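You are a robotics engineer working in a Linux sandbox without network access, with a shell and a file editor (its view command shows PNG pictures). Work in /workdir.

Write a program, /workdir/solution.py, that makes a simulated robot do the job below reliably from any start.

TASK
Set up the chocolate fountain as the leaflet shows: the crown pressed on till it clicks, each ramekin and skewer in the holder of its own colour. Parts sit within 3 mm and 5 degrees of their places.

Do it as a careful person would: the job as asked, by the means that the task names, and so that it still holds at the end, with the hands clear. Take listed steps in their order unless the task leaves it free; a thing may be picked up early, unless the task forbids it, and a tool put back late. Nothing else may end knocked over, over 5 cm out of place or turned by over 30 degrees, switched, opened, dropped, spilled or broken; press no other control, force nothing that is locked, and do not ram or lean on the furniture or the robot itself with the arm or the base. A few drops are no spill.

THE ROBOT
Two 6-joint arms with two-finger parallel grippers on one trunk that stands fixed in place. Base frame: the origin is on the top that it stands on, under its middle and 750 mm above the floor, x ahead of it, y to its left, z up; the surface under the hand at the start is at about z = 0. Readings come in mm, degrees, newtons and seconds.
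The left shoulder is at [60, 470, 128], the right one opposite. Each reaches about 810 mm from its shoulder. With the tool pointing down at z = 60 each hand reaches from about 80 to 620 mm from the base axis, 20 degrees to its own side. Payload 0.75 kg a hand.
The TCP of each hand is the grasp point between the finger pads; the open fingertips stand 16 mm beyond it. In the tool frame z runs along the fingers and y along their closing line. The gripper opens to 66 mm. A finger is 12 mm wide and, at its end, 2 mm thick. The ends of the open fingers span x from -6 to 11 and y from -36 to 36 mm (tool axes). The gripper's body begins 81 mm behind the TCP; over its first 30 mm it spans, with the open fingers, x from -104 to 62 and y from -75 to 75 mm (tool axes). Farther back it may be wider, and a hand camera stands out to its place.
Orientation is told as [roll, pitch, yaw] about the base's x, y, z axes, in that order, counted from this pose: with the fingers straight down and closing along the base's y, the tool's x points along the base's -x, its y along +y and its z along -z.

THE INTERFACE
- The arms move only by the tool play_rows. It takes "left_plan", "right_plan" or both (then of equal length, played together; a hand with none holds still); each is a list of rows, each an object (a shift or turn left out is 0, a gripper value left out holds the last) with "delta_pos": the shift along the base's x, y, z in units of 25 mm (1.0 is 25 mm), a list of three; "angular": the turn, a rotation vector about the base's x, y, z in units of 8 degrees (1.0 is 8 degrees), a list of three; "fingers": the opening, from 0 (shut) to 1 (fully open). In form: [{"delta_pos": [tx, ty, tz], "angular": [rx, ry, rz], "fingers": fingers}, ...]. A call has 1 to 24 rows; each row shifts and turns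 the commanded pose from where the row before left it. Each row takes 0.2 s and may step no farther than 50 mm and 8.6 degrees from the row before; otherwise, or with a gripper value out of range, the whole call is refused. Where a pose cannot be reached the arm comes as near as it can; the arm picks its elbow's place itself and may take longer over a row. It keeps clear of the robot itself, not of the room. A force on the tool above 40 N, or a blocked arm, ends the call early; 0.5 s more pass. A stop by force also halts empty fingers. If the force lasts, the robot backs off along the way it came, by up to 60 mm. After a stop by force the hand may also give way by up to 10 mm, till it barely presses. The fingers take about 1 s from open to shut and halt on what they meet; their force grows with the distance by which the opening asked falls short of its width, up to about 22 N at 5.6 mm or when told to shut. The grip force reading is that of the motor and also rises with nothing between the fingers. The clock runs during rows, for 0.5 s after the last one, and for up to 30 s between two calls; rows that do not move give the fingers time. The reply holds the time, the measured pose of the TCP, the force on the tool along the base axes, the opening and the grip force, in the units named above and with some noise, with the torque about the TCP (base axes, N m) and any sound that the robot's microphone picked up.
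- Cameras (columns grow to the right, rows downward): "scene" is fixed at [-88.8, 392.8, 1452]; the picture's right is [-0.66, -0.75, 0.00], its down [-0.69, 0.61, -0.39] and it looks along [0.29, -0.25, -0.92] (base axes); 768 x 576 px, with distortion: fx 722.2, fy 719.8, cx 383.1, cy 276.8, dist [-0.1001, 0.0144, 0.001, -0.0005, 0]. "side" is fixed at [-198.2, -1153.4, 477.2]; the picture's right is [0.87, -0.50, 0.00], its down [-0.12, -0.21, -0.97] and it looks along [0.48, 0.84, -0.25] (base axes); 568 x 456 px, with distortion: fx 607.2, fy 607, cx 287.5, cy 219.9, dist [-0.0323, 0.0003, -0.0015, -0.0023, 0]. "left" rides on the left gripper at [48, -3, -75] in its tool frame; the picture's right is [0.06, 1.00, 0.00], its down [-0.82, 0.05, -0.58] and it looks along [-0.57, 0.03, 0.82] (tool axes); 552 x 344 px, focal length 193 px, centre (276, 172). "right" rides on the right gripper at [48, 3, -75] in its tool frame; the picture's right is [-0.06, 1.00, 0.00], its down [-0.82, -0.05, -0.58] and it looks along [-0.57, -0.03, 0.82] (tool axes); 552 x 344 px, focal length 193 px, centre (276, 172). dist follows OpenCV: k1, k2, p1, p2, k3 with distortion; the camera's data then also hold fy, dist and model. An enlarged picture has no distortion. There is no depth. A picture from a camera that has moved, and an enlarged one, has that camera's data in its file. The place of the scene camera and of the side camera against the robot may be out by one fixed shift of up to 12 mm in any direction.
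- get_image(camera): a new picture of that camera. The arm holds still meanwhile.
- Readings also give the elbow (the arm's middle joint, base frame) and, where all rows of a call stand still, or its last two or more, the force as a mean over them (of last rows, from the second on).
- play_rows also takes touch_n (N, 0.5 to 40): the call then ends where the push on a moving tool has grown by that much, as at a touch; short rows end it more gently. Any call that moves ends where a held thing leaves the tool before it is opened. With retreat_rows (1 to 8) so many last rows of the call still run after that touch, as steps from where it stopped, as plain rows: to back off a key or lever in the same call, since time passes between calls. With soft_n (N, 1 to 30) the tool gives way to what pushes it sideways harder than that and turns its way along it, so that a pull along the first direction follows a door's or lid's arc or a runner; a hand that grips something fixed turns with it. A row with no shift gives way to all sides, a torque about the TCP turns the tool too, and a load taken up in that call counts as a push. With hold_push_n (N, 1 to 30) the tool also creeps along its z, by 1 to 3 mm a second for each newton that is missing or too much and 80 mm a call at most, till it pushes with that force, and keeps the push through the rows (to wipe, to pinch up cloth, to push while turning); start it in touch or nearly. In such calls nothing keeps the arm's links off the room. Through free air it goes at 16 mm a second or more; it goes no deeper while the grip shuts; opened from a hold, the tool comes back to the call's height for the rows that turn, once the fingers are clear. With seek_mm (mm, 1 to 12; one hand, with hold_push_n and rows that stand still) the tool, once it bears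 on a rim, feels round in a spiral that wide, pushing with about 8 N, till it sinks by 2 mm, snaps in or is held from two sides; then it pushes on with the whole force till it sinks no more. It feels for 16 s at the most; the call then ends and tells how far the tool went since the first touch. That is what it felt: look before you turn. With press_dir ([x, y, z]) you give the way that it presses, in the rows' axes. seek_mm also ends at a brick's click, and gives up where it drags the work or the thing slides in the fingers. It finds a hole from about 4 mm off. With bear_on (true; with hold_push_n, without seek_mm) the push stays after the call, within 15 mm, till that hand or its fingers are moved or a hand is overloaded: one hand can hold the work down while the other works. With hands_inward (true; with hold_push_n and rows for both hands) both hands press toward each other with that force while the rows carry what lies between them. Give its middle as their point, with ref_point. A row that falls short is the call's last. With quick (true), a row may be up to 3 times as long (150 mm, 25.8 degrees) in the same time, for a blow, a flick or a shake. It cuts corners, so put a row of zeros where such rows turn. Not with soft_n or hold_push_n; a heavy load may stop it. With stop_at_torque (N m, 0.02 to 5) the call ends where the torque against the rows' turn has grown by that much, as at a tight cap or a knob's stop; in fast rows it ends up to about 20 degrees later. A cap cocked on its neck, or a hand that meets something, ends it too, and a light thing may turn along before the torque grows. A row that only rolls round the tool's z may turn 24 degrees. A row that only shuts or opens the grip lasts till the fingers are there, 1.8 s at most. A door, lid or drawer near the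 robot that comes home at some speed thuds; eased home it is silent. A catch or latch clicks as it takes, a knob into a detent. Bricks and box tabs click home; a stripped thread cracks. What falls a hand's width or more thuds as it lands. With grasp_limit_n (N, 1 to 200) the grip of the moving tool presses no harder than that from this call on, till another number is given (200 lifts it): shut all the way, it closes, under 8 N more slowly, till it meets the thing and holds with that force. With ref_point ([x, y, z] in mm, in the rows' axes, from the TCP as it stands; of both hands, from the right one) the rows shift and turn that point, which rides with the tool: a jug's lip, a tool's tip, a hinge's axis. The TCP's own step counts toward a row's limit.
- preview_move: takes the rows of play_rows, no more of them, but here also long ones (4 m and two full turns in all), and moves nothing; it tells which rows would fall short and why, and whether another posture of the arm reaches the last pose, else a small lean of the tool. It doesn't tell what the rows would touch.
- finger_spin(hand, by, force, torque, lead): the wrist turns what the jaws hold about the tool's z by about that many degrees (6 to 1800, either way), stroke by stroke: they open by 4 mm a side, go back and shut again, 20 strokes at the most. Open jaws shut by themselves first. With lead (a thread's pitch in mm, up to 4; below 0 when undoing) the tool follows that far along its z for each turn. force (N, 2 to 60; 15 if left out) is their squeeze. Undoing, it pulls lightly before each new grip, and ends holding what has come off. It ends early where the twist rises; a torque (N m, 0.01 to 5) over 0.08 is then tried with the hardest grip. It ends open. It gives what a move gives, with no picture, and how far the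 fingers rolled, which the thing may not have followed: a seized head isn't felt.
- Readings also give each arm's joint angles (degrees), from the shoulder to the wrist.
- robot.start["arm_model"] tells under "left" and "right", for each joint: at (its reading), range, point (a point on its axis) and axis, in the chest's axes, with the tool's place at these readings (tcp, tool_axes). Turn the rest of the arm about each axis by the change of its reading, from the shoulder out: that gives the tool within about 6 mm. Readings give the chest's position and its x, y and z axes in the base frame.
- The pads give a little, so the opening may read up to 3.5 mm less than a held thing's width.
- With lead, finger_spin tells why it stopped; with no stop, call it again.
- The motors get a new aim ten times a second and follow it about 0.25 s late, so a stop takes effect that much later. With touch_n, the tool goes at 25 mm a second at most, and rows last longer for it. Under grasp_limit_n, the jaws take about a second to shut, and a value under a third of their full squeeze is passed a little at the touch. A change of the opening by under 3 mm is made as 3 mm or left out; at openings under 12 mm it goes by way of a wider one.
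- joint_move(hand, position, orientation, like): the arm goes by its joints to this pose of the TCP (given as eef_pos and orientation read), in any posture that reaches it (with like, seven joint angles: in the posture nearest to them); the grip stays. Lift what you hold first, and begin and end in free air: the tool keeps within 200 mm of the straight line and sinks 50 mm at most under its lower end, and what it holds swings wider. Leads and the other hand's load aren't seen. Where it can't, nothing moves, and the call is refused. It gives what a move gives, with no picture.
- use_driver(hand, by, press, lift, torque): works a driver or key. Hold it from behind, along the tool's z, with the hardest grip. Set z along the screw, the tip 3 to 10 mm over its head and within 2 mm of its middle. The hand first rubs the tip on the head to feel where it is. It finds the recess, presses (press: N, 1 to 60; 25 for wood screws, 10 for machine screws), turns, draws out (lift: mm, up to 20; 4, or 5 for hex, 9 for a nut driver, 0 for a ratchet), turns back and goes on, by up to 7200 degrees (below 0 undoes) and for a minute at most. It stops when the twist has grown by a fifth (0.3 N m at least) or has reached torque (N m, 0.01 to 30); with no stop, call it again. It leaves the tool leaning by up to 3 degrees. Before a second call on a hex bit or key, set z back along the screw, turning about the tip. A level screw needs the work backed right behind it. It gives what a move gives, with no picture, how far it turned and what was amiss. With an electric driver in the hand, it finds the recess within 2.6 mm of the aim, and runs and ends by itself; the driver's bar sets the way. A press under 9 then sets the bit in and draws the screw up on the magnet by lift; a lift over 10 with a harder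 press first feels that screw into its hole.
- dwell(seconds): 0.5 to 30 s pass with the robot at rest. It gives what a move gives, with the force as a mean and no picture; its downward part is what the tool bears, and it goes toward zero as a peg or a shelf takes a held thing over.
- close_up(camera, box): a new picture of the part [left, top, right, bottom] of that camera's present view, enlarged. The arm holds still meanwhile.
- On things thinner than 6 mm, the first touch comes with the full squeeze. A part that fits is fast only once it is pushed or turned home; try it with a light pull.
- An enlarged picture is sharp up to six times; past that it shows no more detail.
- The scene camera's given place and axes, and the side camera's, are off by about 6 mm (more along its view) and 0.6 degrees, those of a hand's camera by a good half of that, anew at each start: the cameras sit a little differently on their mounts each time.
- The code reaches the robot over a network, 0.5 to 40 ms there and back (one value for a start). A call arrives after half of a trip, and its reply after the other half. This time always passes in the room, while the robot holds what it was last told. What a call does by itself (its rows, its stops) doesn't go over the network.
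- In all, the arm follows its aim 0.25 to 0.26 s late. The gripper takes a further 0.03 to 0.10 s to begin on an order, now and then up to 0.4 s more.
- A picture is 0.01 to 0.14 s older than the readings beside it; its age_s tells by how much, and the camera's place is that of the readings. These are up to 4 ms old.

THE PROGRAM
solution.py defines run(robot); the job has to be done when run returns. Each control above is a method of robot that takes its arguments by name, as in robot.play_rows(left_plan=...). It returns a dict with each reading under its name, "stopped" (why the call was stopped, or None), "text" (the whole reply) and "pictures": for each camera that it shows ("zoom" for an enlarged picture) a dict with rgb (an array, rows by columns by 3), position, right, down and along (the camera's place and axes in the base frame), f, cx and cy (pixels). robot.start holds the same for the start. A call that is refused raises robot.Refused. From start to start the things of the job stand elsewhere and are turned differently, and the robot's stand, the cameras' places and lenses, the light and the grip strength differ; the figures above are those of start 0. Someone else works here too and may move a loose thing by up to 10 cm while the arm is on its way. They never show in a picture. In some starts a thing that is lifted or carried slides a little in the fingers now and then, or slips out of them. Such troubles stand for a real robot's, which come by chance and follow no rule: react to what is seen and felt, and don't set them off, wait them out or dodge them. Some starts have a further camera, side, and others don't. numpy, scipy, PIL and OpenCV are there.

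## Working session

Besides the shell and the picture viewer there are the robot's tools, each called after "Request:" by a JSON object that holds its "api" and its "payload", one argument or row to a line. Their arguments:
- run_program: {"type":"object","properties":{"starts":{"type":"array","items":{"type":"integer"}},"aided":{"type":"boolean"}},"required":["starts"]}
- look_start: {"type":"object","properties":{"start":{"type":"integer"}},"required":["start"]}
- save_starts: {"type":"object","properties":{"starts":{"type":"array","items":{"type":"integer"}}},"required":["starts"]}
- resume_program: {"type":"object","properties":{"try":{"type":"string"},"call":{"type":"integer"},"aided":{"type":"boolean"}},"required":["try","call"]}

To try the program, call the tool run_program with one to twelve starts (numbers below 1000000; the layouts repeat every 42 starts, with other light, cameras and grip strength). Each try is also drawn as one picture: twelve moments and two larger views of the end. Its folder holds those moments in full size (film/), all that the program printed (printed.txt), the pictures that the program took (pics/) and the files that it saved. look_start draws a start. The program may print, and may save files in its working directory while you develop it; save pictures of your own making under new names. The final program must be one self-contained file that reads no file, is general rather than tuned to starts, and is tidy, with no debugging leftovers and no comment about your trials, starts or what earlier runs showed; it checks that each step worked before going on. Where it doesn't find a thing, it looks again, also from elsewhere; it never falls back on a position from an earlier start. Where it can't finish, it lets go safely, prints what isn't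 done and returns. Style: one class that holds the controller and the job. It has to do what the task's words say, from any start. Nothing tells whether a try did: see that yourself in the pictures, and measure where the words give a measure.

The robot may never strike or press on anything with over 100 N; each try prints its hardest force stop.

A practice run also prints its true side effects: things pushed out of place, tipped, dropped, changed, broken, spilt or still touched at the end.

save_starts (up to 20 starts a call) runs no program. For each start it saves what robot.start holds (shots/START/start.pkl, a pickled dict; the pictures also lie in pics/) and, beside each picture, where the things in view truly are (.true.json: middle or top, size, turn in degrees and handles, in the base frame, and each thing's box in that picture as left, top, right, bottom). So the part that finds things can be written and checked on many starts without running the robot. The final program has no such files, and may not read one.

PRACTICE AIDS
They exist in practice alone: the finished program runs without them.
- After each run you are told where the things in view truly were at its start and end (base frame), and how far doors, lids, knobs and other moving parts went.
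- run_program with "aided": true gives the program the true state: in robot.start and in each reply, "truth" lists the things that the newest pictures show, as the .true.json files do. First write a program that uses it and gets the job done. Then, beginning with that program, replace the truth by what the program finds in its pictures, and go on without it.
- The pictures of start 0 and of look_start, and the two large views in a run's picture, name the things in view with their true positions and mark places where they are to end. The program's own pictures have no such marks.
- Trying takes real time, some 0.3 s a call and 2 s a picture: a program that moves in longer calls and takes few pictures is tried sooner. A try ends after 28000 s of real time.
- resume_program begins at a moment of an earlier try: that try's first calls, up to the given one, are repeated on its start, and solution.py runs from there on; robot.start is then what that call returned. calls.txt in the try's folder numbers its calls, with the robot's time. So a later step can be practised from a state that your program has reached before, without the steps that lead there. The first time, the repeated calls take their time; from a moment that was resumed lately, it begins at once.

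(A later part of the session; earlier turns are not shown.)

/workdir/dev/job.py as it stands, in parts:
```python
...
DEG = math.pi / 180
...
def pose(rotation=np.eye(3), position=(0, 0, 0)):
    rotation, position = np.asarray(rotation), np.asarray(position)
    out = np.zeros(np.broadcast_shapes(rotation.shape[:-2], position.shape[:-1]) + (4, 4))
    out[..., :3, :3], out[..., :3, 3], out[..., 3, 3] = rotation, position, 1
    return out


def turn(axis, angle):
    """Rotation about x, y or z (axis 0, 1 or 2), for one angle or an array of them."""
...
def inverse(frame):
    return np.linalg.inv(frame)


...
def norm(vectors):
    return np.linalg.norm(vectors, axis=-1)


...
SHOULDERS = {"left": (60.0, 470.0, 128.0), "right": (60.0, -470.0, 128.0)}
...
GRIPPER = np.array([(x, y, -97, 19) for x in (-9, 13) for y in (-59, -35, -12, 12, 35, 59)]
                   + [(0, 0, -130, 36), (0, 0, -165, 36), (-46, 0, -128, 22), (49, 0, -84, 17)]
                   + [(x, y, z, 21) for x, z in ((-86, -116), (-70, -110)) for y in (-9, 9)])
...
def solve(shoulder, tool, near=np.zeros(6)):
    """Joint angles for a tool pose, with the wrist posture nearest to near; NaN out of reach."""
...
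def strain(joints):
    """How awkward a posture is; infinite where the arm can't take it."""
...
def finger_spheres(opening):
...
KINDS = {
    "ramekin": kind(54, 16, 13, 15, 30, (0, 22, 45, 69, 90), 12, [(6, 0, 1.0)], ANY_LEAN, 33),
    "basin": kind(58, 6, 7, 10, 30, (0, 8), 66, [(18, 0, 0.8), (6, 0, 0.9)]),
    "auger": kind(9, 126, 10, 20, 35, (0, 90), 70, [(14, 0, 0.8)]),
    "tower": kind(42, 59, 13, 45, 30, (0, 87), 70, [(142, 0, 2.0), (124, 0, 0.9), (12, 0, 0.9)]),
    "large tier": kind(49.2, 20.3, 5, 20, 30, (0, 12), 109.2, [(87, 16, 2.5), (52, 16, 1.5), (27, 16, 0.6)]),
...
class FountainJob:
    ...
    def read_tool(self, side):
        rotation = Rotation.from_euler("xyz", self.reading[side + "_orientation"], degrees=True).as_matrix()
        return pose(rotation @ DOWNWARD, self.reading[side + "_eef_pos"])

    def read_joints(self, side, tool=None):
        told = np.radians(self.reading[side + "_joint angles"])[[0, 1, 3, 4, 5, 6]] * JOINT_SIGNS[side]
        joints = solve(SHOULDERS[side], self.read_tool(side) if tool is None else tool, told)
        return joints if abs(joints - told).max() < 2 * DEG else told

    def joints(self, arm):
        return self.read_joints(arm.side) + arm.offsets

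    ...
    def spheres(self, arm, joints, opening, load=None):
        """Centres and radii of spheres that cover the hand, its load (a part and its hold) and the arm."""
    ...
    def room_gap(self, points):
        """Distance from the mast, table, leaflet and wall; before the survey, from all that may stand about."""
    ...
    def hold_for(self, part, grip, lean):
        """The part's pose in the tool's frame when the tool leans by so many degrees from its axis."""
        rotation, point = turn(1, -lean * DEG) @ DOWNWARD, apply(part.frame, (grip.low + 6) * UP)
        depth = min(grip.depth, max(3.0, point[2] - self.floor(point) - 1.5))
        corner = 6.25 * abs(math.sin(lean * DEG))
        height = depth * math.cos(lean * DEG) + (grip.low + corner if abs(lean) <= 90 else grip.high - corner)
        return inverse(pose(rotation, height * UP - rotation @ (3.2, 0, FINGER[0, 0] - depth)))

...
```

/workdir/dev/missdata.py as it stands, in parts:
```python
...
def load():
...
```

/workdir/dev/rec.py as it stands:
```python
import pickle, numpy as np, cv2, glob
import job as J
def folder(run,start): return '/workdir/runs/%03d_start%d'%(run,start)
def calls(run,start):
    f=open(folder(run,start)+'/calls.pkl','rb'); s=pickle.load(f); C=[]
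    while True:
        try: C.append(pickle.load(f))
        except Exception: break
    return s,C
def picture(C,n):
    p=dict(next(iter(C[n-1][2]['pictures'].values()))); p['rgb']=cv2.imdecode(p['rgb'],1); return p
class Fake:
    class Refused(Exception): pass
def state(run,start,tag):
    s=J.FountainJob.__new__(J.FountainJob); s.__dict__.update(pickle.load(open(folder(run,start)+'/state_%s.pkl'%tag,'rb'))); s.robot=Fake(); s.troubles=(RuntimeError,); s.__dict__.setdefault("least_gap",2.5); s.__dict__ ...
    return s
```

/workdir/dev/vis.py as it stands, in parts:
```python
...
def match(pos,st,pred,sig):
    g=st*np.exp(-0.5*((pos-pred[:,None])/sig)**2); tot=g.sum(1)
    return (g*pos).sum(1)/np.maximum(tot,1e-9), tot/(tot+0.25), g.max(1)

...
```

```bash
cd /workdir/dev; cat m.py; ls ../runs/041_start155 ../runs/041_start155/film | head -60; python - <<'E'
import rec,numpy as np
s,C=rec.calls(41,155)
for n in list(range(131,144))+list(range(154,160))+list(range(204,211))+list(range(219,230))+list(range(238,248))+list(range(283,294)):
    name,kw,r=C[n-1]
    print(n,name,len(kw.get('right_plan',[])),r.get('right_eef_pos'),r.get('right_orientation'),r.get('right_ft_force'),r.get('right_torque'),r.get('right_opening'),r.get('right_joint angles'),(r.get('stopped') or '')[:30])
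E
```

```text
"""python m.py RUN START cols name name ... : montage of fit overlays"""
import sys,glob,cv2; from mont import montage
d='/workdir/runs/%03d_start%s'%(int(sys.argv[1]),sys.argv[2]); ims=[]
for n in sys.argv[4:]:
    a,_,b=n.partition('_'); ims+=[cv2.imread(f)[...,::-1] for f in sorted(glob.glob('%s/fits/%04d_%s.jpg'%(d,int(a),b or '*')))]
cols=int(sys.argv[3]); montage(ims,cols,'/workdir/dev/m.png',scale=min(1,1500/400/cols))
../runs/041_start155:
calls.pkl
calls.txt
film
film.png
fits
log.txt
pics
printed.txt
solution.py
state_0073.pkl
state_0100.pkl
state_0125.pkl
state_0141t.pkl
state_0149.pkl
state_0158t.pkl
state_0165.pkl
state_0169t.pkl
state_0177.pkl
state_0181t.pkl
state_0189.pkl
state_0193t.pkl
state_0201.pkl
state_0209t.pkl
state_0217.pkl
state_0228t.pkl
state_0235.pkl
state_0247t.pkl
state_0254.pkl
state_0278.pkl
state_0293t.pkl

../runs/041_start155/film:
00_0s.png
01_19s.png
02_49s.png
03_68s.png
04_92s.png
05_116s.png
06_150s.png
07_182s.png
08_259s.png
09_402s.png
10_604s.png
11_722s.png
131 play_rows 1 [174.3, -358.0, 52.2] [-43.7, -46.5, -140.7] [2.5, -0.1, 4.4] [0.0, 0.31, 0.19] 66.1 [14.2, 14.0, 0.0, 133.5, 23.8, 89.5, 161.2] 
132 close_up 0 None None None None None None 
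133 play_rows 3 [164.4, -356.4, 37.4] [-45.5, -47.0, -139.9] [4.3, -0.7, 4.6] [-0.01, 0.35, 0.17] 66.1 [14.4, 16.7, 0.0, 135.4, 24.9, 86.4, 159.3] 
134 play_rows 4 [151.3, -352.9, 23.6] [-45.9, -47.1, -139.5] [5.7, 0.0, 7.4] [-0.09, 0.28, 0.24] 65.8 [15.8, 18.6, 0.0, 137.8, 26.3, 82.5, 157.8] 
135 play_rows 3 [151.2, -352.5, 23.1] [-45.4, -47.6, -140.5] [14.1, -2.8, 16.5] [-0.41, 0.2, 0.4] 65.5 [15.7, 18.7, 0.0, 137.9, 26.6, 82.3, 158.5] 
136 play_rows 3 [151.1, -352.6, 22.5] [-45.2, -47.9, -141.3] [15.9, -6.0, 25.3] [-0.68, -0.07, 0.47] 65.1 [15.5, 18.8, 0.0, 138.0, 26.7, 82.2, 158.9] 
137 play_rows 3 [151.0, -352.5, 22.5] [-45.2, -47.9, -141.3] [23.4, -5.5, 24.5] [-0.77, 0.17, 0.5] 64.8 [15.5, 18.8, 0.0, 138.1, 26.8, 82.2, 158.9] 
138 play_rows 3 [150.4, -351.9, 22.4] [-45.3, -47.8, -141.3] [25.4, -8.3, 29.7] [-0.93, 0.02, 0.39] 64.8 [15.5, 18.7, 0.0, 138.2, 26.9, 82.0, 158.7] 
139 play_rows 2 [150.1, -352.0, 22.4] [-45.5, -47.7, -141.0] [28.7, -7.7, 31.2] [-0.96, 0.13, 0.57] 64.4 [15.5, 18.7, 0.0, 138.3, 26.9, 82.0, 158.5] 
140 play_rows 2 [149.9, -351.9, 22.2] [-45.5, -47.7, -141.0] [30.3, -9.0, 34.4] [-0.89, 0.11, 0.44] 64.4 [15.5, 18.7, 0.0, 138.3, 26.9, 82.0, 158.5] 
141 play_rows 1 [143.2, -351.4, 21.3] [-47.0, -48.3, -139.2] [-5.2, 1.2, -2.5] [0.08, 0.0, -0.26] 58.1 [16.3, 19.5, 0.0, 139.0, 27.2, 81.9, 157.8] stopped in row 1 (right hand):
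142 play_rows 1 [143.5, -349.5, 22.8] [-47.4, -48.4, -139.3] [-3.3, 4.8, 0.6] [-0.03, -0.18, -0.14] 64.4 [16.3, 19.3, 0.0, 138.9, 27.8, 82.2, 157.9] 
143 play_rows 7 [176.9, -357.4, 51.7] [-46.3, -48.4, -141.0] [-2.4, 0.2, -8.8] [-0.01, -0.34, -0.15] 66.1 [12.8, 16.0, 0.0, 132.9, 24.8, 90.7, 161.5] 
154 play_rows 4 [177.0, -357.7, 51.1] [-44.7, -46.3, -140.5] [2.5, 0.7, 4.2] [0.03, -0.26, -0.15] 66.1 [13.7, 14.7, 0.0, 133.1, 24.1, 89.6, 160.5] 
155 close_up 0 None None None None None None 
156 play_rows 3 [160.4, -357.1, 37.9] [-52.7, -45.9, -133.6] [4.1, 0.4, 5.1] [-0.03, 0.31, 0.14] 66.1 [13.5, 18.9, 0.0, 135.5, 25.6, 87.9, 154.2] 
157 play_rows 4 [150.1, -353.4, 25.3] [-51.8, -46.5, -134.7] [14.9, -0.8, 19.8] [-0.88, -0.96, 0.47] 64.4 [14.7, 20.4, 0.0, 137.5, 26.9, 84.3, 154.1] 
158 play_rows 4 [150.8, -351.7, 24.8] [-50.7, -47.2, -137.0] [-1.8, 1.1, 7.0] [-0.47, -0.89, 0.29] 64.8 [14.6, 20.2, 0.0, 137.6, 27.4, 83.9, 155.4] stopped in row 4 (right hand):
159 play_rows 1 [150.8, -351.6, 24.9] [-50.7, -47.2, -136.9] [-2.7, 0.7, 7.9] [-0.39, -0.77, 0.11] 64.8 [14.6, 20.2, 0.0, 137.6, 27.5, 83.9, 155.4] 
204 play_rows 14 [142.5, -309.8, 67.0] [39.6, -1.5, -175.9] [0.0, 2.5, 5.4] [-0.32, 0.09, -0.14] 66.1 [75.0, 3.3, 0.0, 129.3, -11.0, 85.8, -105.1] 
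205 close_up 0 None None None None None None 
206 play_rows 3 [141.5, -320.1, 50.4] [39.2, 2.3, -175.0] [0.4, 4.5, 4.1] [-0.31, 0.12, -0.18] 66.1 [76.9, 3.4, 0.0, 133.5, -13.3, 80.7, -100.7] 
207 play_rows 4 [141.0, -331.1, 30.9] [38.9, 2.4, -174.6] [-0.6, 5.0, 10.7] [-0.16, 0.09, -0.07] 65.5 [76.6, 4.9, 0.0, 136.9, -14.0, 75.5, -99.9] 
208 play_rows 3 [140.8, -330.4, 29.8] [38.5, 2.4, -174.3] [-2.2, 10.2, 31.5] [0.23, 0.35, -0.23] 63.0 [76.8, 4.9, 0.0, 137.0, -14.0, 75.1, -99.9] 
209 play_rows 3 [140.9, -331.1, 30.8] [38.8, 2.6, -174.3] [-0.6, 1.1, 5.3] [0.57, 0.11, -0.06] 64.8 [76.8, 4.8, 0.0, 137.0, -14.2, 75.3, -99.8] stopped in row 3 (right hand):
210 play_rows 1 [140.9, -331.0, 30.8] [38.8, 2.6, -174.3] [1.1, 0.1, 3.6] [0.41, 0.08, 0.02] 64.8 [76.8, 4.8, 0.0, 137.0, -14.2, 75.3, -99.8] 
219 play_rows 17 [175.8, -356.8, 48.6] [37.4, 38.9, 31.9] [4.4, -0.5, 4.2] [-0.05, 0.33, 0.2] 66.1 [13.3, 7.7, 0.0, 137.2, 24.8, 83.1, -19.1] 
220 close_up 0 None None None None None None 
221 play_rows 3 [164.1, -350.8, 36.8] [38.2, 39.5, 31.8] [4.0, -0.6, 4.8] [-0.08, 0.34, 0.17] 66.1 [14.7, 9.3, 0.0, 139.6, 26.9, 79.8, -19.8] 
222 play_rows 4 [153.5, -346.7, 24.3] [39.3, 38.3, 32.4] [3.4, -4.8, 19.3] [-0.16, -2.33, -0.75] 66.1 [15.7, 10.6, 0.0, 142.0, 28.8, 75.9, -22.5] 
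223 play_rows 4 [153.3, -346.0, 22.4] [39.5, 37.4, 32.3] [3.1, -10.2, 31.8] [-0.27, -4.56, -1.43] 66.1 [15.5, 10.5, 0.0, 142.5, 29.4, 75.0, -23.5] 
224 play_rows 3 [153.3, -345.9, 22.3] [39.5, 37.3, 32.3] [3.5, -9.4, 31.0] [-0.19, -4.27, -1.27] 66.1 [15.5, 10.5, 0.0, 142.5, 29.4, 74.9, -23.5] 
225 play_rows 3 [153.3, -345.9, 22.2] [39.5, 37.3, 32.3] [3.9, -10.1, 29.1] [-0.23, -4.34, -1.27] 66.1 [15.5, 10.5, 0.0, 142.6, 29.4, 74.9, -23.5] 
226 play_rows 3 [153.3, -345.9, 22.1] [39.5, 37.2, 32.2] [3.4, -9.9, 29.8] [-0.18, -4.22, -1.24] 66.1 [15.5, 10.5, 0.0, 142.6, 29.4, 74.8, -23.6] 
227 play_rows 3 [153.3, -345.9, 22.0] [39.5, 37.2, 32.2] [3.8, -9.1, 29.4] [-0.19, -4.14, -1.19] 66.1 [15.5, 10.5, 0.0, 142.6, 29.4, 74.8, -23.6] 
228 play_rows 3 [153.3, -345.9, 22.0] [39.4, 37.2, 32.2] [2.9, -10.2, 28.5] [-0.18, -4.07, -1.19] 66.1 [15.5, 10.5, 0.0, 142.6, 29.4, 74.8, -23.6] 
229 play_rows 1 [153.3, -345.9, 21.9] [39.4, 37.2, 32.2] [3.5, -9.2, 27.9] [-0.18, -4.01, -1.11] 66.1 [15.5, 10.5, 0.0, 142.6, 29.4, 74.8, -23.6] 
238 play_rows 17 [172.5, -347.4, 47.6] [25.7, 44.2, 23.0] [2.3, 0.5, 4.5] [-0.04, 0.03, 0.13] 66.1 [19.3, 7.6, 0.0, 135.8, 23.4, 82.6, -6.1] 
239 close_up 0 None None None None None None 
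240 play_rows 3 [164.1, -348.2, 37.7] [25.9, 43.8, 23.1] [3.5, 0.4, 5.3] [-0.07, 0.28, 0.16] 66.1 [19.7, 8.2, 0.0, 138.0, 23.9, 79.8, -7.3] 
241 play_rows 4 [152.6, -345.9, 23.3] [27.0, 43.1, 23.8] [1.9, -4.0, 27.0] [-0.23, -3.71, -0.75] 66.1 [20.5, 9.6, 0.0, 140.8, 25.7, 75.4, -9.6] 
242 play_rows 3 [152.3, -345.5, 21.1] [27.3, 42.1, 23.8] [2.3, -7.7, 37.6] [-0.25, -5.55, -1.18] 66.1 [20.4, 9.4, 0.0, 141.3, 26.1, 74.4, -10.3] 
243 play_rows 3 [152.3, -345.4, 21.0] [27.3, 42.1, 23.7] [1.7, -6.5, 36.9] [-0.26, -5.35, -1.13] 66.1 [20.4, 9.4, 0.0, 141.4, 26.1, 74.3, -10.4] 
244 play_rows 3 [152.3, -345.4, 20.9] [27.3, 42.0, 23.7] [1.5, -7.7, 36.9] [-0.26, -5.2, -1.07] 66.1 [20.4, 9.3, 0.0, 141.4, 26.1, 74.2, -10.4] 
245 play_rows 3 [152.3, -345.3, 20.9] [27.3, 42.0, 23.7] [2.5, -6.7, 32.1] [-0.22, -4.63, -0.9] 66.1 [20.4, 9.3, 0.0, 141.4, 26.1, 74.2, -10.4] 
246 play_rows 3 [152.4, -345.3, 20.8] [27.4, 42.0, 23.7] [0.0, -7.2, 37.0] [-0.28, -4.72, -0.9] 66.1 [20.4, 9.3, 0.0, 141.4, 26.2, 74.2, -10.4] 
247 play_rows 3 [152.4, -345.2, 20.8] [27.4, 41.9, 23.7] [0.2, -7.5, 36.6] [-0.26, -4.84, -0.94] 66.1 [20.4, 9.3, 0.0, 141.4, 26.2, 74.1, -10.4] 
283 play_rows 19 [249.3, -224.5, 73.0] [-6.2, 44.5, -77.0] [3.3, 0.1, 5.4] [0.03, 0.21, 0.31] 65.8 [25.4, -0.5, 0.0, 135.9, 56.5, 57.6, 62.3] 
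284 close_up 0 None None None None None None 
285 close_up 0 None None None None None None 
286 play_rows 3 [244.1, -214.2, 55.5] [-7.2, 45.2, -79.4] [3.1, -0.2, 5.7] [0.03, 0.2, 0.29] 65.8 [27.5, 2.5, 0.0, 137.7, 61.7, 53.8, 59.0] 
287 play_rows 5 [241.2, -200.5, 34.2] [-7.3, 45.4, -80.4] [4.3, 0.9, 1.6] [0.12, 0.2, 0.24] 65.8 [30.3, 6.7, 0.0, 138.3, 67.6, 49.7, 54.7] 
288 play_rows 4 [240.9, -197.9, 31.2] [-6.8, 45.6, -80.0] [3.7, 1.3, 4.2] [-0.12, -0.09, 0.07] 65.8 [30.8, 7.4, 0.0, 138.4, 68.9, 49.1, 53.4] 
289 play_rows 4 [241.0, -198.6, 30.5] [-7.3, 45.3, -80.8] [4.9, 3.4, -0.2] [-0.04, 0.01, 0.13] 65.8 [30.8, 7.4, 0.0, 138.4, 68.6, 49.0, 54.1] 
290 play_rows 4 [241.9, -199.1, 30.4] [-7.0, 45.2, -80.5] [2.1, 1.2, 0.7] [-0.18, -0.25, -0.01] 65.8 [30.8, 7.4, 0.0, 138.3, 68.5, 48.9, 54.0] 
291 play_rows 4 [241.0, -198.9, 30.5] [-7.0, 45.4, -80.6] [6.4, 4.1, -2.9] [-0.08, -0.1, 0.05] 65.8 [30.8, 7.4, 0.0, 138.5, 68.9, 48.9, 53.6] 
292 play_rows 4 [242.0, -199.1, 31.0] [-6.9, 45.4, -80.4] [3.4, 3.3, -0.5] [-0.26, -0.28, -0.1] 65.8 [30.6, 7.3, 0.0, 138.4, 68.7, 49.1, 53.6] 
293 play_rows 4 [242.7, -199.2, 30.4] [-7.2, 45.1, -80.9] [6.4, 3.9, -4.1] [-0.22, -0.29, -0.1] 65.8 [30.7, 7.3, 0.0, 138.3, 68.4, 48.8, 54.3] 
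```

```bash
cd /workdir/dev; python - <<'E'
import rec,numpy as np, job as J
np.set_printoptions(precision=2,suppress=True)
s,C=rec.calls(41,155)
for n in list(range(286,294)):
    name,kw,r=C[n-1]
    print(n,np.sum([x['delta_pos'] for x in kw['right_plan']],0)*25,np.sum([x['angular'] for x in kw['right_plan']],0)*8)
print(C[292][2]['text'])
for tag in ('0125','0141t','0149','0209t','0228t','0247t','0254','0278','0293t'):
    S=rec.state(41,155,tag); a=S.arms['right']
    print(tag,np.degrees(a.bias),a.way,a.command[:3,3],S.read_tool('right')[:3,3],np.degrees(a.offsets))
S=rec.state(41,155,'0293t'); a=S.arms['right']
print(np.degrees(J.solve(J.SHOULDERS['right'],a.command,S.read_joints('right'))),np.degrees(S.read_joints('right')))
print(np.degrees(J.solve(a.shoulder,S.stance,S.joints(a))),np.degrees(S.joints(a)))
E
```

```text
286 [ -5.8    9.18 -17.48] [ 0.49  0.53 -1.73]
287 [ -2.57  13.22 -19.05] [ 0.26  0.02 -0.94]
288 [-0.89  2.56 -2.73] [ 0.25  0.11 -0.02]
289 [ 1.25 -0.62  0.96] [ 0.04 -0.08 -0.24]
290 [0.43 0.24 0.68] [ 0.14 -0.27  0.  ]
291 [0.01 0.17 0.36] [ 0.05 -0.09  0.03]
292 [ 0.26 -0.02  0.54] [ 0.04 -0.07 -0.03]
293 [-0.37  0.07  0.04] [-0.05  0.08  0.05]
time: 710.0
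left_eef_pos: [252.4, 702.1, 345.8]
left_orientation: [-1.2, -11.8, 52.6]
left_ft_force: [-0.4, 0.7, 0.0]
left_torque: [0.03, -0.03, 0.0]
left_opening: 66.1
left_grasp_force: 0.0
left_joint angles: [-50.8, -14.9, 0.0, 83.8, 0.8, 99.3, 1.9]
left_elbow: [48.2, 455.0, 432.9]
right_eef_pos: [242.7, -199.2, 30.4]
right_orientation: [-7.2, 45.1, -80.9]
right_ft_force: [6.4, 3.9, -4.1]
right_torque: [-0.22, -0.29, -0.1]
right_opening: 65.8
right_grasp_force: 0.1
right_joint angles: [30.7, 7.3, 0.0, 138.3, 68.4, 48.8, 54.3]
right_elbow: [144.1, -420.1, 417.9]
right joints allow a turn about the tool's z of: [120.0, -230.0]
chest position: [0.0, -0.1, 128.1]
chest axes: [[1.0, 0.0, 0.0], [0.0, 1.0, 0.0], [0.0, 0.0, 1.0]]
stops so far: 3, the hardest at 46 N
0125 [ 0.08  0.17 -0.12 -0.35  0.02  0.42] [-1. -1. -1.  1.  1. -1.] [267.67   3.13 129.44] [264.8  -0.4 107.3] [-0.65 -0.71  0.67  2.36  1.6   0.91]
0141t [ 2.    1.21  1.47  0.6  -1.18 -2.  ] [ 1.    1.    1.    0.36 -1.   -1.  ] [ 136.42 -348.72   16.77] [ 143.2 -351.4   21.3] [-0.65 -0.71  0.67  2.36  1.6   0.91]
0149 [-0.12 -1.25  2.    1.01 -2.   -2.  ] [-1. -1. -1. -1.  1. -1.] [ 264.1  -702.12  337.  ] [ 279.7 -706.   331.8] [-0.65 -0.71  0.67  2.36  1.6   0.91]
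0209t [-0.11  0.53  1.02  0.08 -0.78  0.5 ] [0. 0. 0. 0. 0. 0.] [ 140.9 -331.1   30.8] [ 140.9 -331.1   30.8] [-0.65 -0.71  0.67  2.36  1.6   0.91]
0228t [ 0.18  0.99  0.98  0.3  -0.18  0.31] [ 1.  1.  1. -1. -1.  1.] [ 147.04 -346.66   19.36] [ 153.3 -345.9   22. ] [-0.65 -0.71  0.67  2.36  1.6   0.91]
0247t [ 0.94  1.9   1.61 -0.03 -0.19 -0.05] [ 1.  1.  1. -1.  1.  1.] [ 135.64 -349.2    15.91] [ 152.4 -345.2   20.8] [-0.65 -0.71  0.67  2.36  1.6   0.91]
0254 [-0.29  1.4   0.2   0.01  0.88 -0.72] [-1. -1. -1. -1.  1.  1.] [ 257.38 -706.41  331.87] [ 266.7 -703.1  320.4] [-0.65 -0.71  0.67  2.36  1.6   0.91]
0278 [ 2.    0.09  2.   -1.11  0.93  1.7 ] [ 1.  1. -1. -1.  1. -1.] [ 210.55 -144.41   73.47] [ 224.6 -139.    69.7] [-0.65 -0.71  0.67  2.36  1.6   0.91]
0293t [-2.    0.38  2.    2.    2.   -2.  ] [-0.6   0.08  1.    1.    1.   -1.  ] [ 227.53 -206.61   33.02] [ 242.7 -199.2   30.4] [-0.65 -0.71  0.67  2.36  1.6   0.91]
[ 28.55   6.98 142.    72.9   52.41  46.88] [ 30.67   7.37 138.25  68.3   48.85  54.42]
[ 29.75   6.74 141.18  73.86  52.43  48.82] [ 30.02   6.66 138.92  70.65  50.46  55.33]
```

```bash
cd /workdir/dev; ls ../runs/041_start155/pics | sed -n 1,200p | tr '\n' ' '; python m.py 41 155 3 72 73 132 205 220 239
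```

```text
000_left.json 000_left.png 000_right.json 000_right.png 000_scene.json 000_scene.png 000_side.json 000_side.png 005_zoom.json 005_zoom.png 006_zoom.json 006_zoom.png 008_zoom.json 008_zoom.png 011_zoom.json 011_zoom.png 013_zoom.json 013_zoom.png 016_zoom.json 016_zoom.png 018_zoom.json 018_zoom.png 022_zoom.json 022_zoom.png 024_zoom.json 024_zoom.png 027_zoom.json 027_zoom.png 030_zoom.json 030_zoom.png 032_zoom.json 032_zoom.png 038_zoom.json 038_zoom.png 041_zoom.json 041_zoom.png 045_zoom.json 045_zoom.png 048_zoom.json 048_zoom.png 052_zoom.json 052_zoom.png 053_zoom.json 053_zoom.png 054_zoom.json 054_zoom.png 055_zoom.json 055_zoom.png 057_zoom.json 057_zoom.png 058_zoom.json 058_zoom.png 059_zoom.json 059_zoom.png 060_zoom.json 060_zoom.png 061_zoom.json 061_zoom.png 062_zoom.json 062_zoom.png 063_zoom.json 063_zoom.png 064_zoom.json 064_zoom.png 065_zoom.json 065_zoom.png 066_zoom.json 066_zoom.png 067_zoom.json 067_zoom.png 068_zoom.json 068_zoom.png 069_zoom.json 069_zoom.png 071_zoom.json 071_zoom.png 072_zoom.json 072_zoom.png 073_zoom.json 073_zoom.png 074_zoom.json 074_zoom.png 075_zoom.json 075_zoom.png 076_zoom.json 076_zoom.png 077_zoom.json 077_zoom.png 079_zoom.json 079_zoom.png 080_zoom.json 080_zoom.png 081_zoom.json 081_zoom.png 082_zoom.json 082_zoom.png 083_zoom.json 083_zoom.png 085_zoom.json 085_zoom.png 086_zoom.json 086_zoom.png 087_zoom.json 087_zoom.png 088_zoom.json 088_zoom.png 089_zoom.json 089_zoom.png 090_zoom.json 090_zoom.png 092_zoom.json 092_zoom.png 096_zoom.json 096_zoom.png 097_zoom.json 097_zoom.png 104_zoom.json 104_zoom.png 108_zoom.json 108_zoom.png 110_zoom.json 110_zoom.png 122_zoom.json 122_zoom.png 126_zoom.json 126_zoom.png 127_zoom.json 127_zoom.png 130_zoom.json 130_zoom.png 131_zoom.json 131_zoom.png 137_zoom.json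 137_zoom.png 140_zoom.json 140_zoom.png 143_zoom.json 143_zoom.png 151_zoom.json 151_zoom.png 154_zoom.json 154_zoom.png 155_zoom.json 155_zoom.png 159_zoom.json 159_zoom.png 174_zoom.json 174_zoom.png 175_zoom.json 175_zoom.png 176_zoom.json 176_zoom.png 177_zoom.json 177_zoom.png 178_zoom.json 178_zoom.png 179_zoom.json 179_zoom.png 182_zoom.json 182_zoom.png 184_zoom.json 184_zoom.png 191_zoom.json 191_zoom.png 192_zoom.json 192_zoom.png 193_zoom.json 193_zoom.png 194_zoom.json 194_zoom.png 195_zoom.json 195_zoom.png 199_zoom.json 199_zoom.png 204_zoom.json 204_zoom.png 205_zoom.json 205_zoom.png 206_zoom.json 206_zoom.png 207_zoom.json 207_zoom.png 208_zoom.json 208_zoom.png 212_zoom.json 212_zoom.png 217_zoom.json 217_zoom.png 218_zoom.json 218_zoom.png 219_zoom.json 219_zoom.png 220_zoom.json 220_zoom.png 221_zoom.json 221_zoom.png 225_zoom.json 225_zoom.png 230_zoom.json 230_zoom.png 
```

View /workdir/dev/m.png

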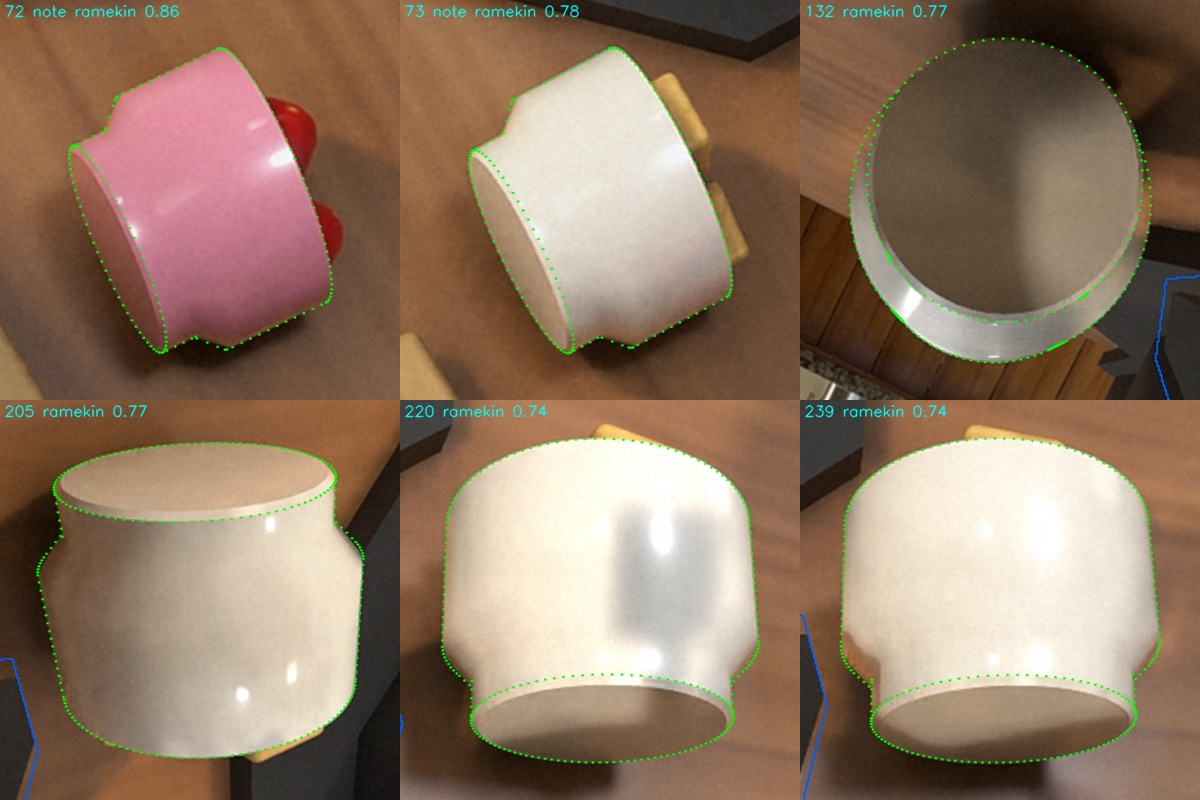

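```bash
cd /workdir/dev; cat > /tmp/t1.py <<'E'
import sys; sys.path.insert(0,'/workdir/dev')
import rec,numpy as np, job as J, copy
from job import *
np.set_printoptions(precision=1,suppress=True,linewidth=200)
S=rec.state(41,155,'0125'); arm=S.arms['right']
for a in S.arms.values(): a.parked=True
part=[p for p in S.parts if p.kind=='ramekin' and not p.placed][0]
print(part.frame)
def parts_gap(joints,opening):
    c,r=S.spheres(arm,joints,opening)
    room=(S.room_gap(c)-r); hand=c[:-3]
    ped=norm(hand-(*arm.shoulder[:2],57))-121-r[:-3]
    return room.min(),room.argmin(),ped.min(),ped.argmin()
print(len(finger_spheres(66)),len(GRIPPER))
for depth in (13,6):
  grip=copy.copy(KINDS['ramekin']); grip.depth=depth
  out=[]
  for lean in range(-150,151,10):
    hold=S.hold_for(part,grip,lean)
    for spin in range(0,360,5):
        tool=part.frame@pose(turn(2,spin*DEG))@inverse(hold)
        j=solve(arm.shoulder,tool)
        st=strain(j)
        if st<np.inf:
            g=parts_gap(j,66)
            out.append((min(g[0]-4,g[2]),lean,spin,float(st),g,np.degrees(j),np.degrees(np.arcsin(tool[2,1]))))
  out.sort(key=lambda o:-o[0])
  print('depth',depth)
  for o in out[:14]: print('%.1f'%o[0],o[1],o[2],'%.1f'%o[3],np.array(o[4]),o[5],'roll %.0f'%o[6])
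E
python /tmp/t1.py; cat > /tmp/t2.py <<'E'
import sys; sys.path.insert(0,'/workdir/dev')
import glob,pickle,numpy as np, job as J
np.set_printoptions(precision=2,suppress=True,linewidth=200)
B=[]
for f in sorted(glob.glob('/workdir/runs/04[01]_start*/state_????.pkl')):
    d=pickle.load(open(f,'rb'))
    for a in d['arms'].values():
        m=np.degrees(abs(a.bias)).max(); B.append(m)
        if m>1.2: print(f[14:],a.side,np.degrees(a.bias))
print(np.percentile(B,[50,90,95,99]))
E
python /tmp/t2.py
```

```text
[[   0.    -0.    -1.   160.3]
 [  -0.    -1.     0.  -343.2]
 [  -1.     0.    -0.    28. ]
 [   0.     0.     0.     1. ]]
54 20
depth 13
1.5 150 335 1.9 [ 6.3  5.   1.5 39. ] [ 18.   16.3 139.3  28.5  82.9 164.5] roll -25
0.1 150 330 1.4 [ 4.1  5.   1.8 39. ] [ 16.3  17.  139.8  29.5  83.  158.7] roll -30
-0.2 -140 165 0.1 [ 7.5 70.  -0.2 38. ] [ 21.7   8.7 141.7  26.8  76.   -2.5] roll 15
-0.2 -140 170 0.1 [ 8.4 70.  -0.2 26. ] [ 23.9   8.8 140.7  25.1  76.3   3.6] roll 10
-0.8 -140 175 0.1 [ 9.3 70.  -0.8  8. ] [ 26.1   9.1 139.7  23.4  76.9   9.5] roll 5
-0.8 -140 160 0.2 [ 6.5 70.  -0.8 38. ] [ 19.4   9.  142.5  28.5  75.8  -8.7] roll 20
-1.1 -140 155 0.2 [ 5.3  0.  -1.1 44. ] [ 17.1   9.5 143.3  30.2  75.9 -14.9] roll 25
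-1.3 -140 150 0.2 [ 3.1  0.  -1.3 44. ] [ 14.9  10.4 143.9  31.7  76.1 -21.2] roll 30
-2.0 150 325 1.3 [ 2.   5.   2.4 39. ] [ 14.7  17.9 140.2  30.4  83.2 152.9] roll -35
-2.0 -140 180 0.1 [10. 71. -2.  2.] [ 28.3   9.6 138.6  21.8  77.7  15.4] roll -0
-2.1 140 355 2.5 [15.8  5.  -2.1 27. ] [  26.5    7.6  140.4   23.6   77.6 -170. ] roll -5
-2.1 140 0 1.8 [17.  20.  -2.1  9. ] [  28.7    8.2  139.2   22.    78.3 -164.1] roll 0
-2.3 -130 180 0.1 [17.2 21.  -2.3 26. ] [ 31.2   1.6 142.3  20.3  71.5  19.4] roll -0
-2.6 -130 185 0.1 [14.  21.  -2.6  2. ] [ 33.8   2.8 140.9  18.1  72.7  25.3] roll -5
depth 6
0.7 150 325 1.3 [ 4.9  5.   0.7 39. ] [ 14.3  17.2 140.3  30.   83.7 153.1] roll -35
0.3 150 330 1.4 [ 7.1  5.   0.3 39. ] [ 16.   16.3 139.9  29.1  83.6 158.9] roll -30
-0.0 150 335 1.9 [ 9.5  5.  -0.  27. ] [ 17.7  15.6 139.4  28.2  83.5 164.7] roll -25
-0.0 -90 220 0.3 [ 4.2  5.  -0.   2. ] [ 73.4   5.2 135.9 -11.4  78.   80.9] roll -40
-0.1 90 40 0.5 [ 4.2  0.  -0.1  3. ] [ 74.7   5.  136.3 -10.6  78.  -98.3] roll 40
-0.4 -80 220 0.4 [ 3.6  5.  -0.4  2. ] [ 81.    4.4 138.  -16.7  77.   88.2] roll -40
-0.5 80 40 0.4 [ 3.6  0.  -0.5  3. ] [ 82.4   4.4 138.4 -15.8  76.9 -90.9] roll 40
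-0.9 -70 220 0.5 [ 3.1  5.  -0.5  2. ] [ 88.8   4.6 140.1 -21.9  76.6  95.8] roll -40
-0.9 70 40 0.4 [ 3.1  0.  -0.9 21. ] [ 90.2   4.8 140.5 -21.   76.4 -83.3] roll 40
-1.0 -90 215 0.3 [ 6.3  5.  -1.   2. ] [ 72.5   1.2 138.2 -11.   74.7  79.8] roll -35
-1.0 90 35 0.5 [ 6.3  0.  -1.   3. ] [ 73.9   0.9 138.6 -10.2  74.7 -99.3] roll 35
-1.1 140 35 0.8 [ 2.9 26.  -1.   3. ] [  41.4   17.7  129.6   13.4   88.8 -128.1] roll 35
-1.1 120 40 0.7 [ 2.9  2.  -0.8  3. ] [  54.4   12.   131.     4.5   84.7 -115.7] roll 40
-1.1 150 320 1.2 [ 2.9  5.   1.6 39. ] [ 12.7  18.3 140.6  30.8  84.1 147.3] roll -40
040_start145/state_0144.pkl right [-0.03 -0.82  2.   -0.45 -2.    0.93]
040_start145/state_0171.pkl right [ 0.07 -0.43  1.58 -0.91 -1.36  1.18]
040_start145/state_0201.pkl right [-0.42 -0.36  1.3  -0.05 -1.01  0.28]
040_start145/state_0229.pkl right [-0.42 -0.36  1.3  -0.05 -1.01  0.28]
040_start145/state_0268.pkl right [-0.42 -0.36  1.3  -0.05 -1.01  0.28]
040_start145/state_0302.pkl right [-0.42 -0.36  1.3  -0.05 -1.01  0.28]
040_start145/state_0338.pkl right [-0.42 -0.36  1.3  -0.05 -1.01  0.28]
040_start145/state_0368.pkl right [-0.02 -0.69  2.    0.73 -1.71  0.1 ]
040_start145/state_0398.pkl right [-0.11 -0.65  1.65  0.96 -1.39 -0.3 ]
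040_start145/state_0423.pkl right [-0.14 -1.92  2.    0.75 -2.   -0.15]
040_start145/state_0427.pkl right [-0.12 -2.    2.    0.71 -2.    0.17]
040_start145/state_0476.pkl right [-0.16 -0.25  1.41  0.92 -0.58 -0.57]
040_start147/state_0491.pkl right [ 0.03 -0.55  1.31  0.1  -0.07 -0.49]
041_start155/state_0149.pkl right [-0.12 -1.25  2.    1.01 -2.   -2.  ]
041_start155/state_0165.pkl right [ 1.02  0.57  1.26  0.22 -1.09 -0.94]
041_start155/state_0254.pkl right [-0.29  1.4   0.2   0.01  0.88 -0.72]
041_start155/state_0278.pkl right [ 2.    0.09  2.   -1.11  0.93  1.7 ]
[0.37 0.85 1.13 2.  ]
```

```bash
cd /workdir/dev; cat > /tmp/t3.py <<'E'
import sys; sys.path.insert(0,'/workdir/dev')
import glob,pickle,numpy as np, job as J, rec, re
np.set_printoptions(precision=1,suppress=True,linewidth=200)
s,C=rec.calls(41,155)
print([l for l in C[223][2]['text'].splitlines() if not re.match('(left|right)_',l)])
F=[]
for d in sorted(glob.glob('/workdir/runs/0[34]*_start*')):
    run,start=int(d[14:17]),int(d.split('start')[1])
    if run<36: continue
    try: L=open(d+'/log.txt').read().splitlines(); s,C=rec.calls(run,start)
    except Exception: continue
    shorts=[l for l in L if 'STOP short' in l]
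    if shorts: print(d[14:],len(shorts),shorts[0][:110], shorts[-1][:5])
    for i,l in enumerate(L):
        m=re.match(r'\s*(\d+)\s+settle (\d+) (.*)',l)
        if m:
            n,k=int(m[1]),int(m[2])
            side='left' if 'left_plan' in C[n-1][1] else 'right'
            if 'left_plan' not in C[n-1][1] and 'right_plan' not in C[n-1][1]: continue
            f=[np.linalg.norm(C[j][2].get(side+'_ft_force',[0,0,0])) for j in range(n-k-1,n)]
            F.append((max(f),d[14:],n,k,m[3],np.array(f),'grip' in L[i+1]))
for g in (True,False):
    G=[f for f in F if f[-1]==g]; G.sort(key=lambda f:-f[0])
    print(len(G),np.percentile([f[0] for f in G],[50,90,95,99]))
    for f in G[:22]: print(f[1:])
E
python /tmp/t3.py
```

```text
['time: 557.4', "right hand out of reach, approached as far as the arm can: row 2 (row 2: the arm would meet the robot's body; short by 4.0 mm and 1.0 degrees)", "right joints allow a turn about the tool's z of: [0.0, -60.0]", 'chest position: [0.0, -0.1, 128.1]', 'chest axes: [[1.0, 0.0, 0.0003], [0.0, 1.0, -0.0004], [-0.0003, 0.0004, 1.0]]', 'stops so far: 3, the hardest at 46 N']
040_start147 2  150 STOP short row 2 (row 2: the arm would meet the robot's body; short by 3.0 mm and 0.0 degrees)  165 
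041_start155 6  224 STOP short row 2 (row 2: the arm would meet the robot's body; short by 4.0 mm and 1.0 degrees)  245 
680 [ 7.4 21.3 23.1 25.4]
('039_start141', 116, 6, '[-0.5 -0.1 -1.3]', array([19.9, 22.3, 23.7, 23.5, 28.4,  6.9,  3.2]), True)
('038_start138', 522, 6, '[-0.5  0.7 -0.7]', array([27.1, 25.1,  6.3, 23.2, 11.8, 21.6,  9.8]), True)
('036_start126', 516, 1, '[ 0.9 -0.7  0.3]', array([25.6, 26.5]), True)
('036_start125', 580, 6, '[-0.5 -2.1 -0.8]', array([26.4, 24.9,  5. ,  9.4, 19. ,  6.7,  4.5]), True)
('037_start129', 577, 1, '[ 0.6  0.5 -0.7]', array([25.6, 24.4]), True)
('040_start146', 79, 2, '[-0.1 -0.2  0.1]', array([19.2, 20.9, 25.5]), True)
('036_start125', 496, 1, '[ 0.1  0.3 -0.3]', array([25.4,  8.3]), True)
('036_start125', 417, 1, '[0.5 0.7 1.1]', array([25.4, 15.2]), True)
('037_start133', 405, 6, '[-0.3 -0.1  0.8]', array([25.3, 24.1,  9.6, 17.9, 11.2, 24.3,  8.1]), True)
('039_start145', 518, 1, '[-0.4 -0.1  0.8]', array([25.2, 24.3]), True)
('037_start133', 515, 5, '[-0.  -0.4  1.2]', array([25.1, 15.6, 18.2, 11.1,  7.5,  2.9]), True)
('037_start132', 576, 3, '[-0.   1.1  0.2]', array([24.9, 23.6, 23.9,  5.4]), True)
('037_start132', 415, 1, '[ 0.3  0.8 -0.4]', array([24.8, 24.7]), True)
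('040_start145', 507, 6, '[-0.4  0.   0.9]', array([24.8, 22.8,  9.1,  8.9, 19.8, 17.8, 11.8]), True)
('037_start131', 519, 2, '[-0.5  0.5  0.2]', array([24.5, 23.1, 23.3]), True)
('039_start140', 499, 4, '[-0.5 -0.2  1. ]', array([24.3, 19.2,  5.6,  3.7,  3.1]), True)
('040_start147', 124, 1, '[ 0.7  0.1 -0.7]', array([24.3, 23.7]), True)
('036_start123', 499, 1, '[-0.7 -0.5 -0.4]', array([24.3, 24.1]), True)
('037_start133', 601, 3, '[0.  0.6 1.1]', array([24.1, 23. ,  5.9, 19.5]), True)
('039_start143', 83, 6, '[ 0.6  1.1 -3.1]', array([15.5,  5.1,  9.6, 23.1,  6. , 24.1,  7. ]), True)
('040_start145', 594, 1, '[-0.4  0.1  0.8]', array([24. ,  5.3]), True)
('036_start126', 426, 1, '[-0.2  0.5 -0.6]', array([24. , 19.7]), True)
731 [17.8 26.  27.2 30.7]
('041_start155', 140, 6, '[ 3.  -0.6  1.1]', array([ 9.3, 21.9, 30.5, 34.3, 40. , 43.1, 46.7]), False)
('041_start155', 247, 6, '[4.8 0.8 1.5]', array([27.4, 38.4, 37.5, 37.7, 32.9, 37.7, 37.4]), False)
('041_start152', 102, 1, '[ 0.3 -0.1 -1.6]', array([ 0., 34.]), False)
('041_start155', 228, 6, '[6.9 0.2 2.8]', array([20.2, 33.5, 32.6, 31. , 31.6, 31. , 30.4]), False)
('037_start128', 91, 2, '[-0.1  0.7 -2.1]', array([ 0. , 31.5, 26.6]), False)
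('036_start124', 440, 1, '[-0.7 -0.1 -1.6]', array([ 0. , 31.1]), False)
('038_start138', 394, 3, '[-0.2  0.6  2.3]', array([ 0. , 28.9, 30.9, 24. ]), False)
('037_start131', 404, 2, '[-0.4  0.1 -0.5]', array([ 0. , 30.7, 22.2]), False)
('036_start124', 145, 2, '[-0.2 -0.5  0.2]', array([ 0. , 29. , 30.6]), False)
('039_start145', 407, 2, '[0.9 0.5 3.5]', array([ 0. , 24.2, 30.6]), False)
('041_start153', 122, 2, '[-0.6 -0.2  0.3]', array([ 0. , 30.1, 15. ]), False)
('039_start145', 117, 1, '[-0.  -0.4  0.8]', array([ 0. , 29.4]), False)
('036_start127', 339, 1, '[ 0.3  0.  -0.9]', array([29.3, 27.9]), False)
('037_start131', 333, 1, '[ 1.1  0.6 -1.2]', array([28.5, 29.1]), False)
('041_start154', 315, 1, '[ 0.9  0.2 -0.4]', array([28.9, 27.4]), False)
('038_start138', 351, 1, '[-2.   0.2 -0.2]', array([28.9, 27. ]), False)
('039_start141', 452, 4, '[0.4 0.5 3.8]', array([ 0. , 28.1, 28.8, 26.8, 22.4]), False)
('038_start136', 340, 0, '[-0.7 -0.9  1.7]', array([28.6]), False)
('036_start127', 412, 2, '[0.2 0.7 2.2]', array([ 0. , 28.4, 28.5]), False)
('036_start126', 349, 0, '[0.1 0.3 1.3]', array([28.3]), False)
('037_start130', 112, 3, '[1.  0.  3.3]', array([ 0. , 28.3,  6.4, 10.9]), False)
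('041_start156', 353, 1, '[ 0.6  0.1 -1.2]', array([28.3, 26.6]), False)
```

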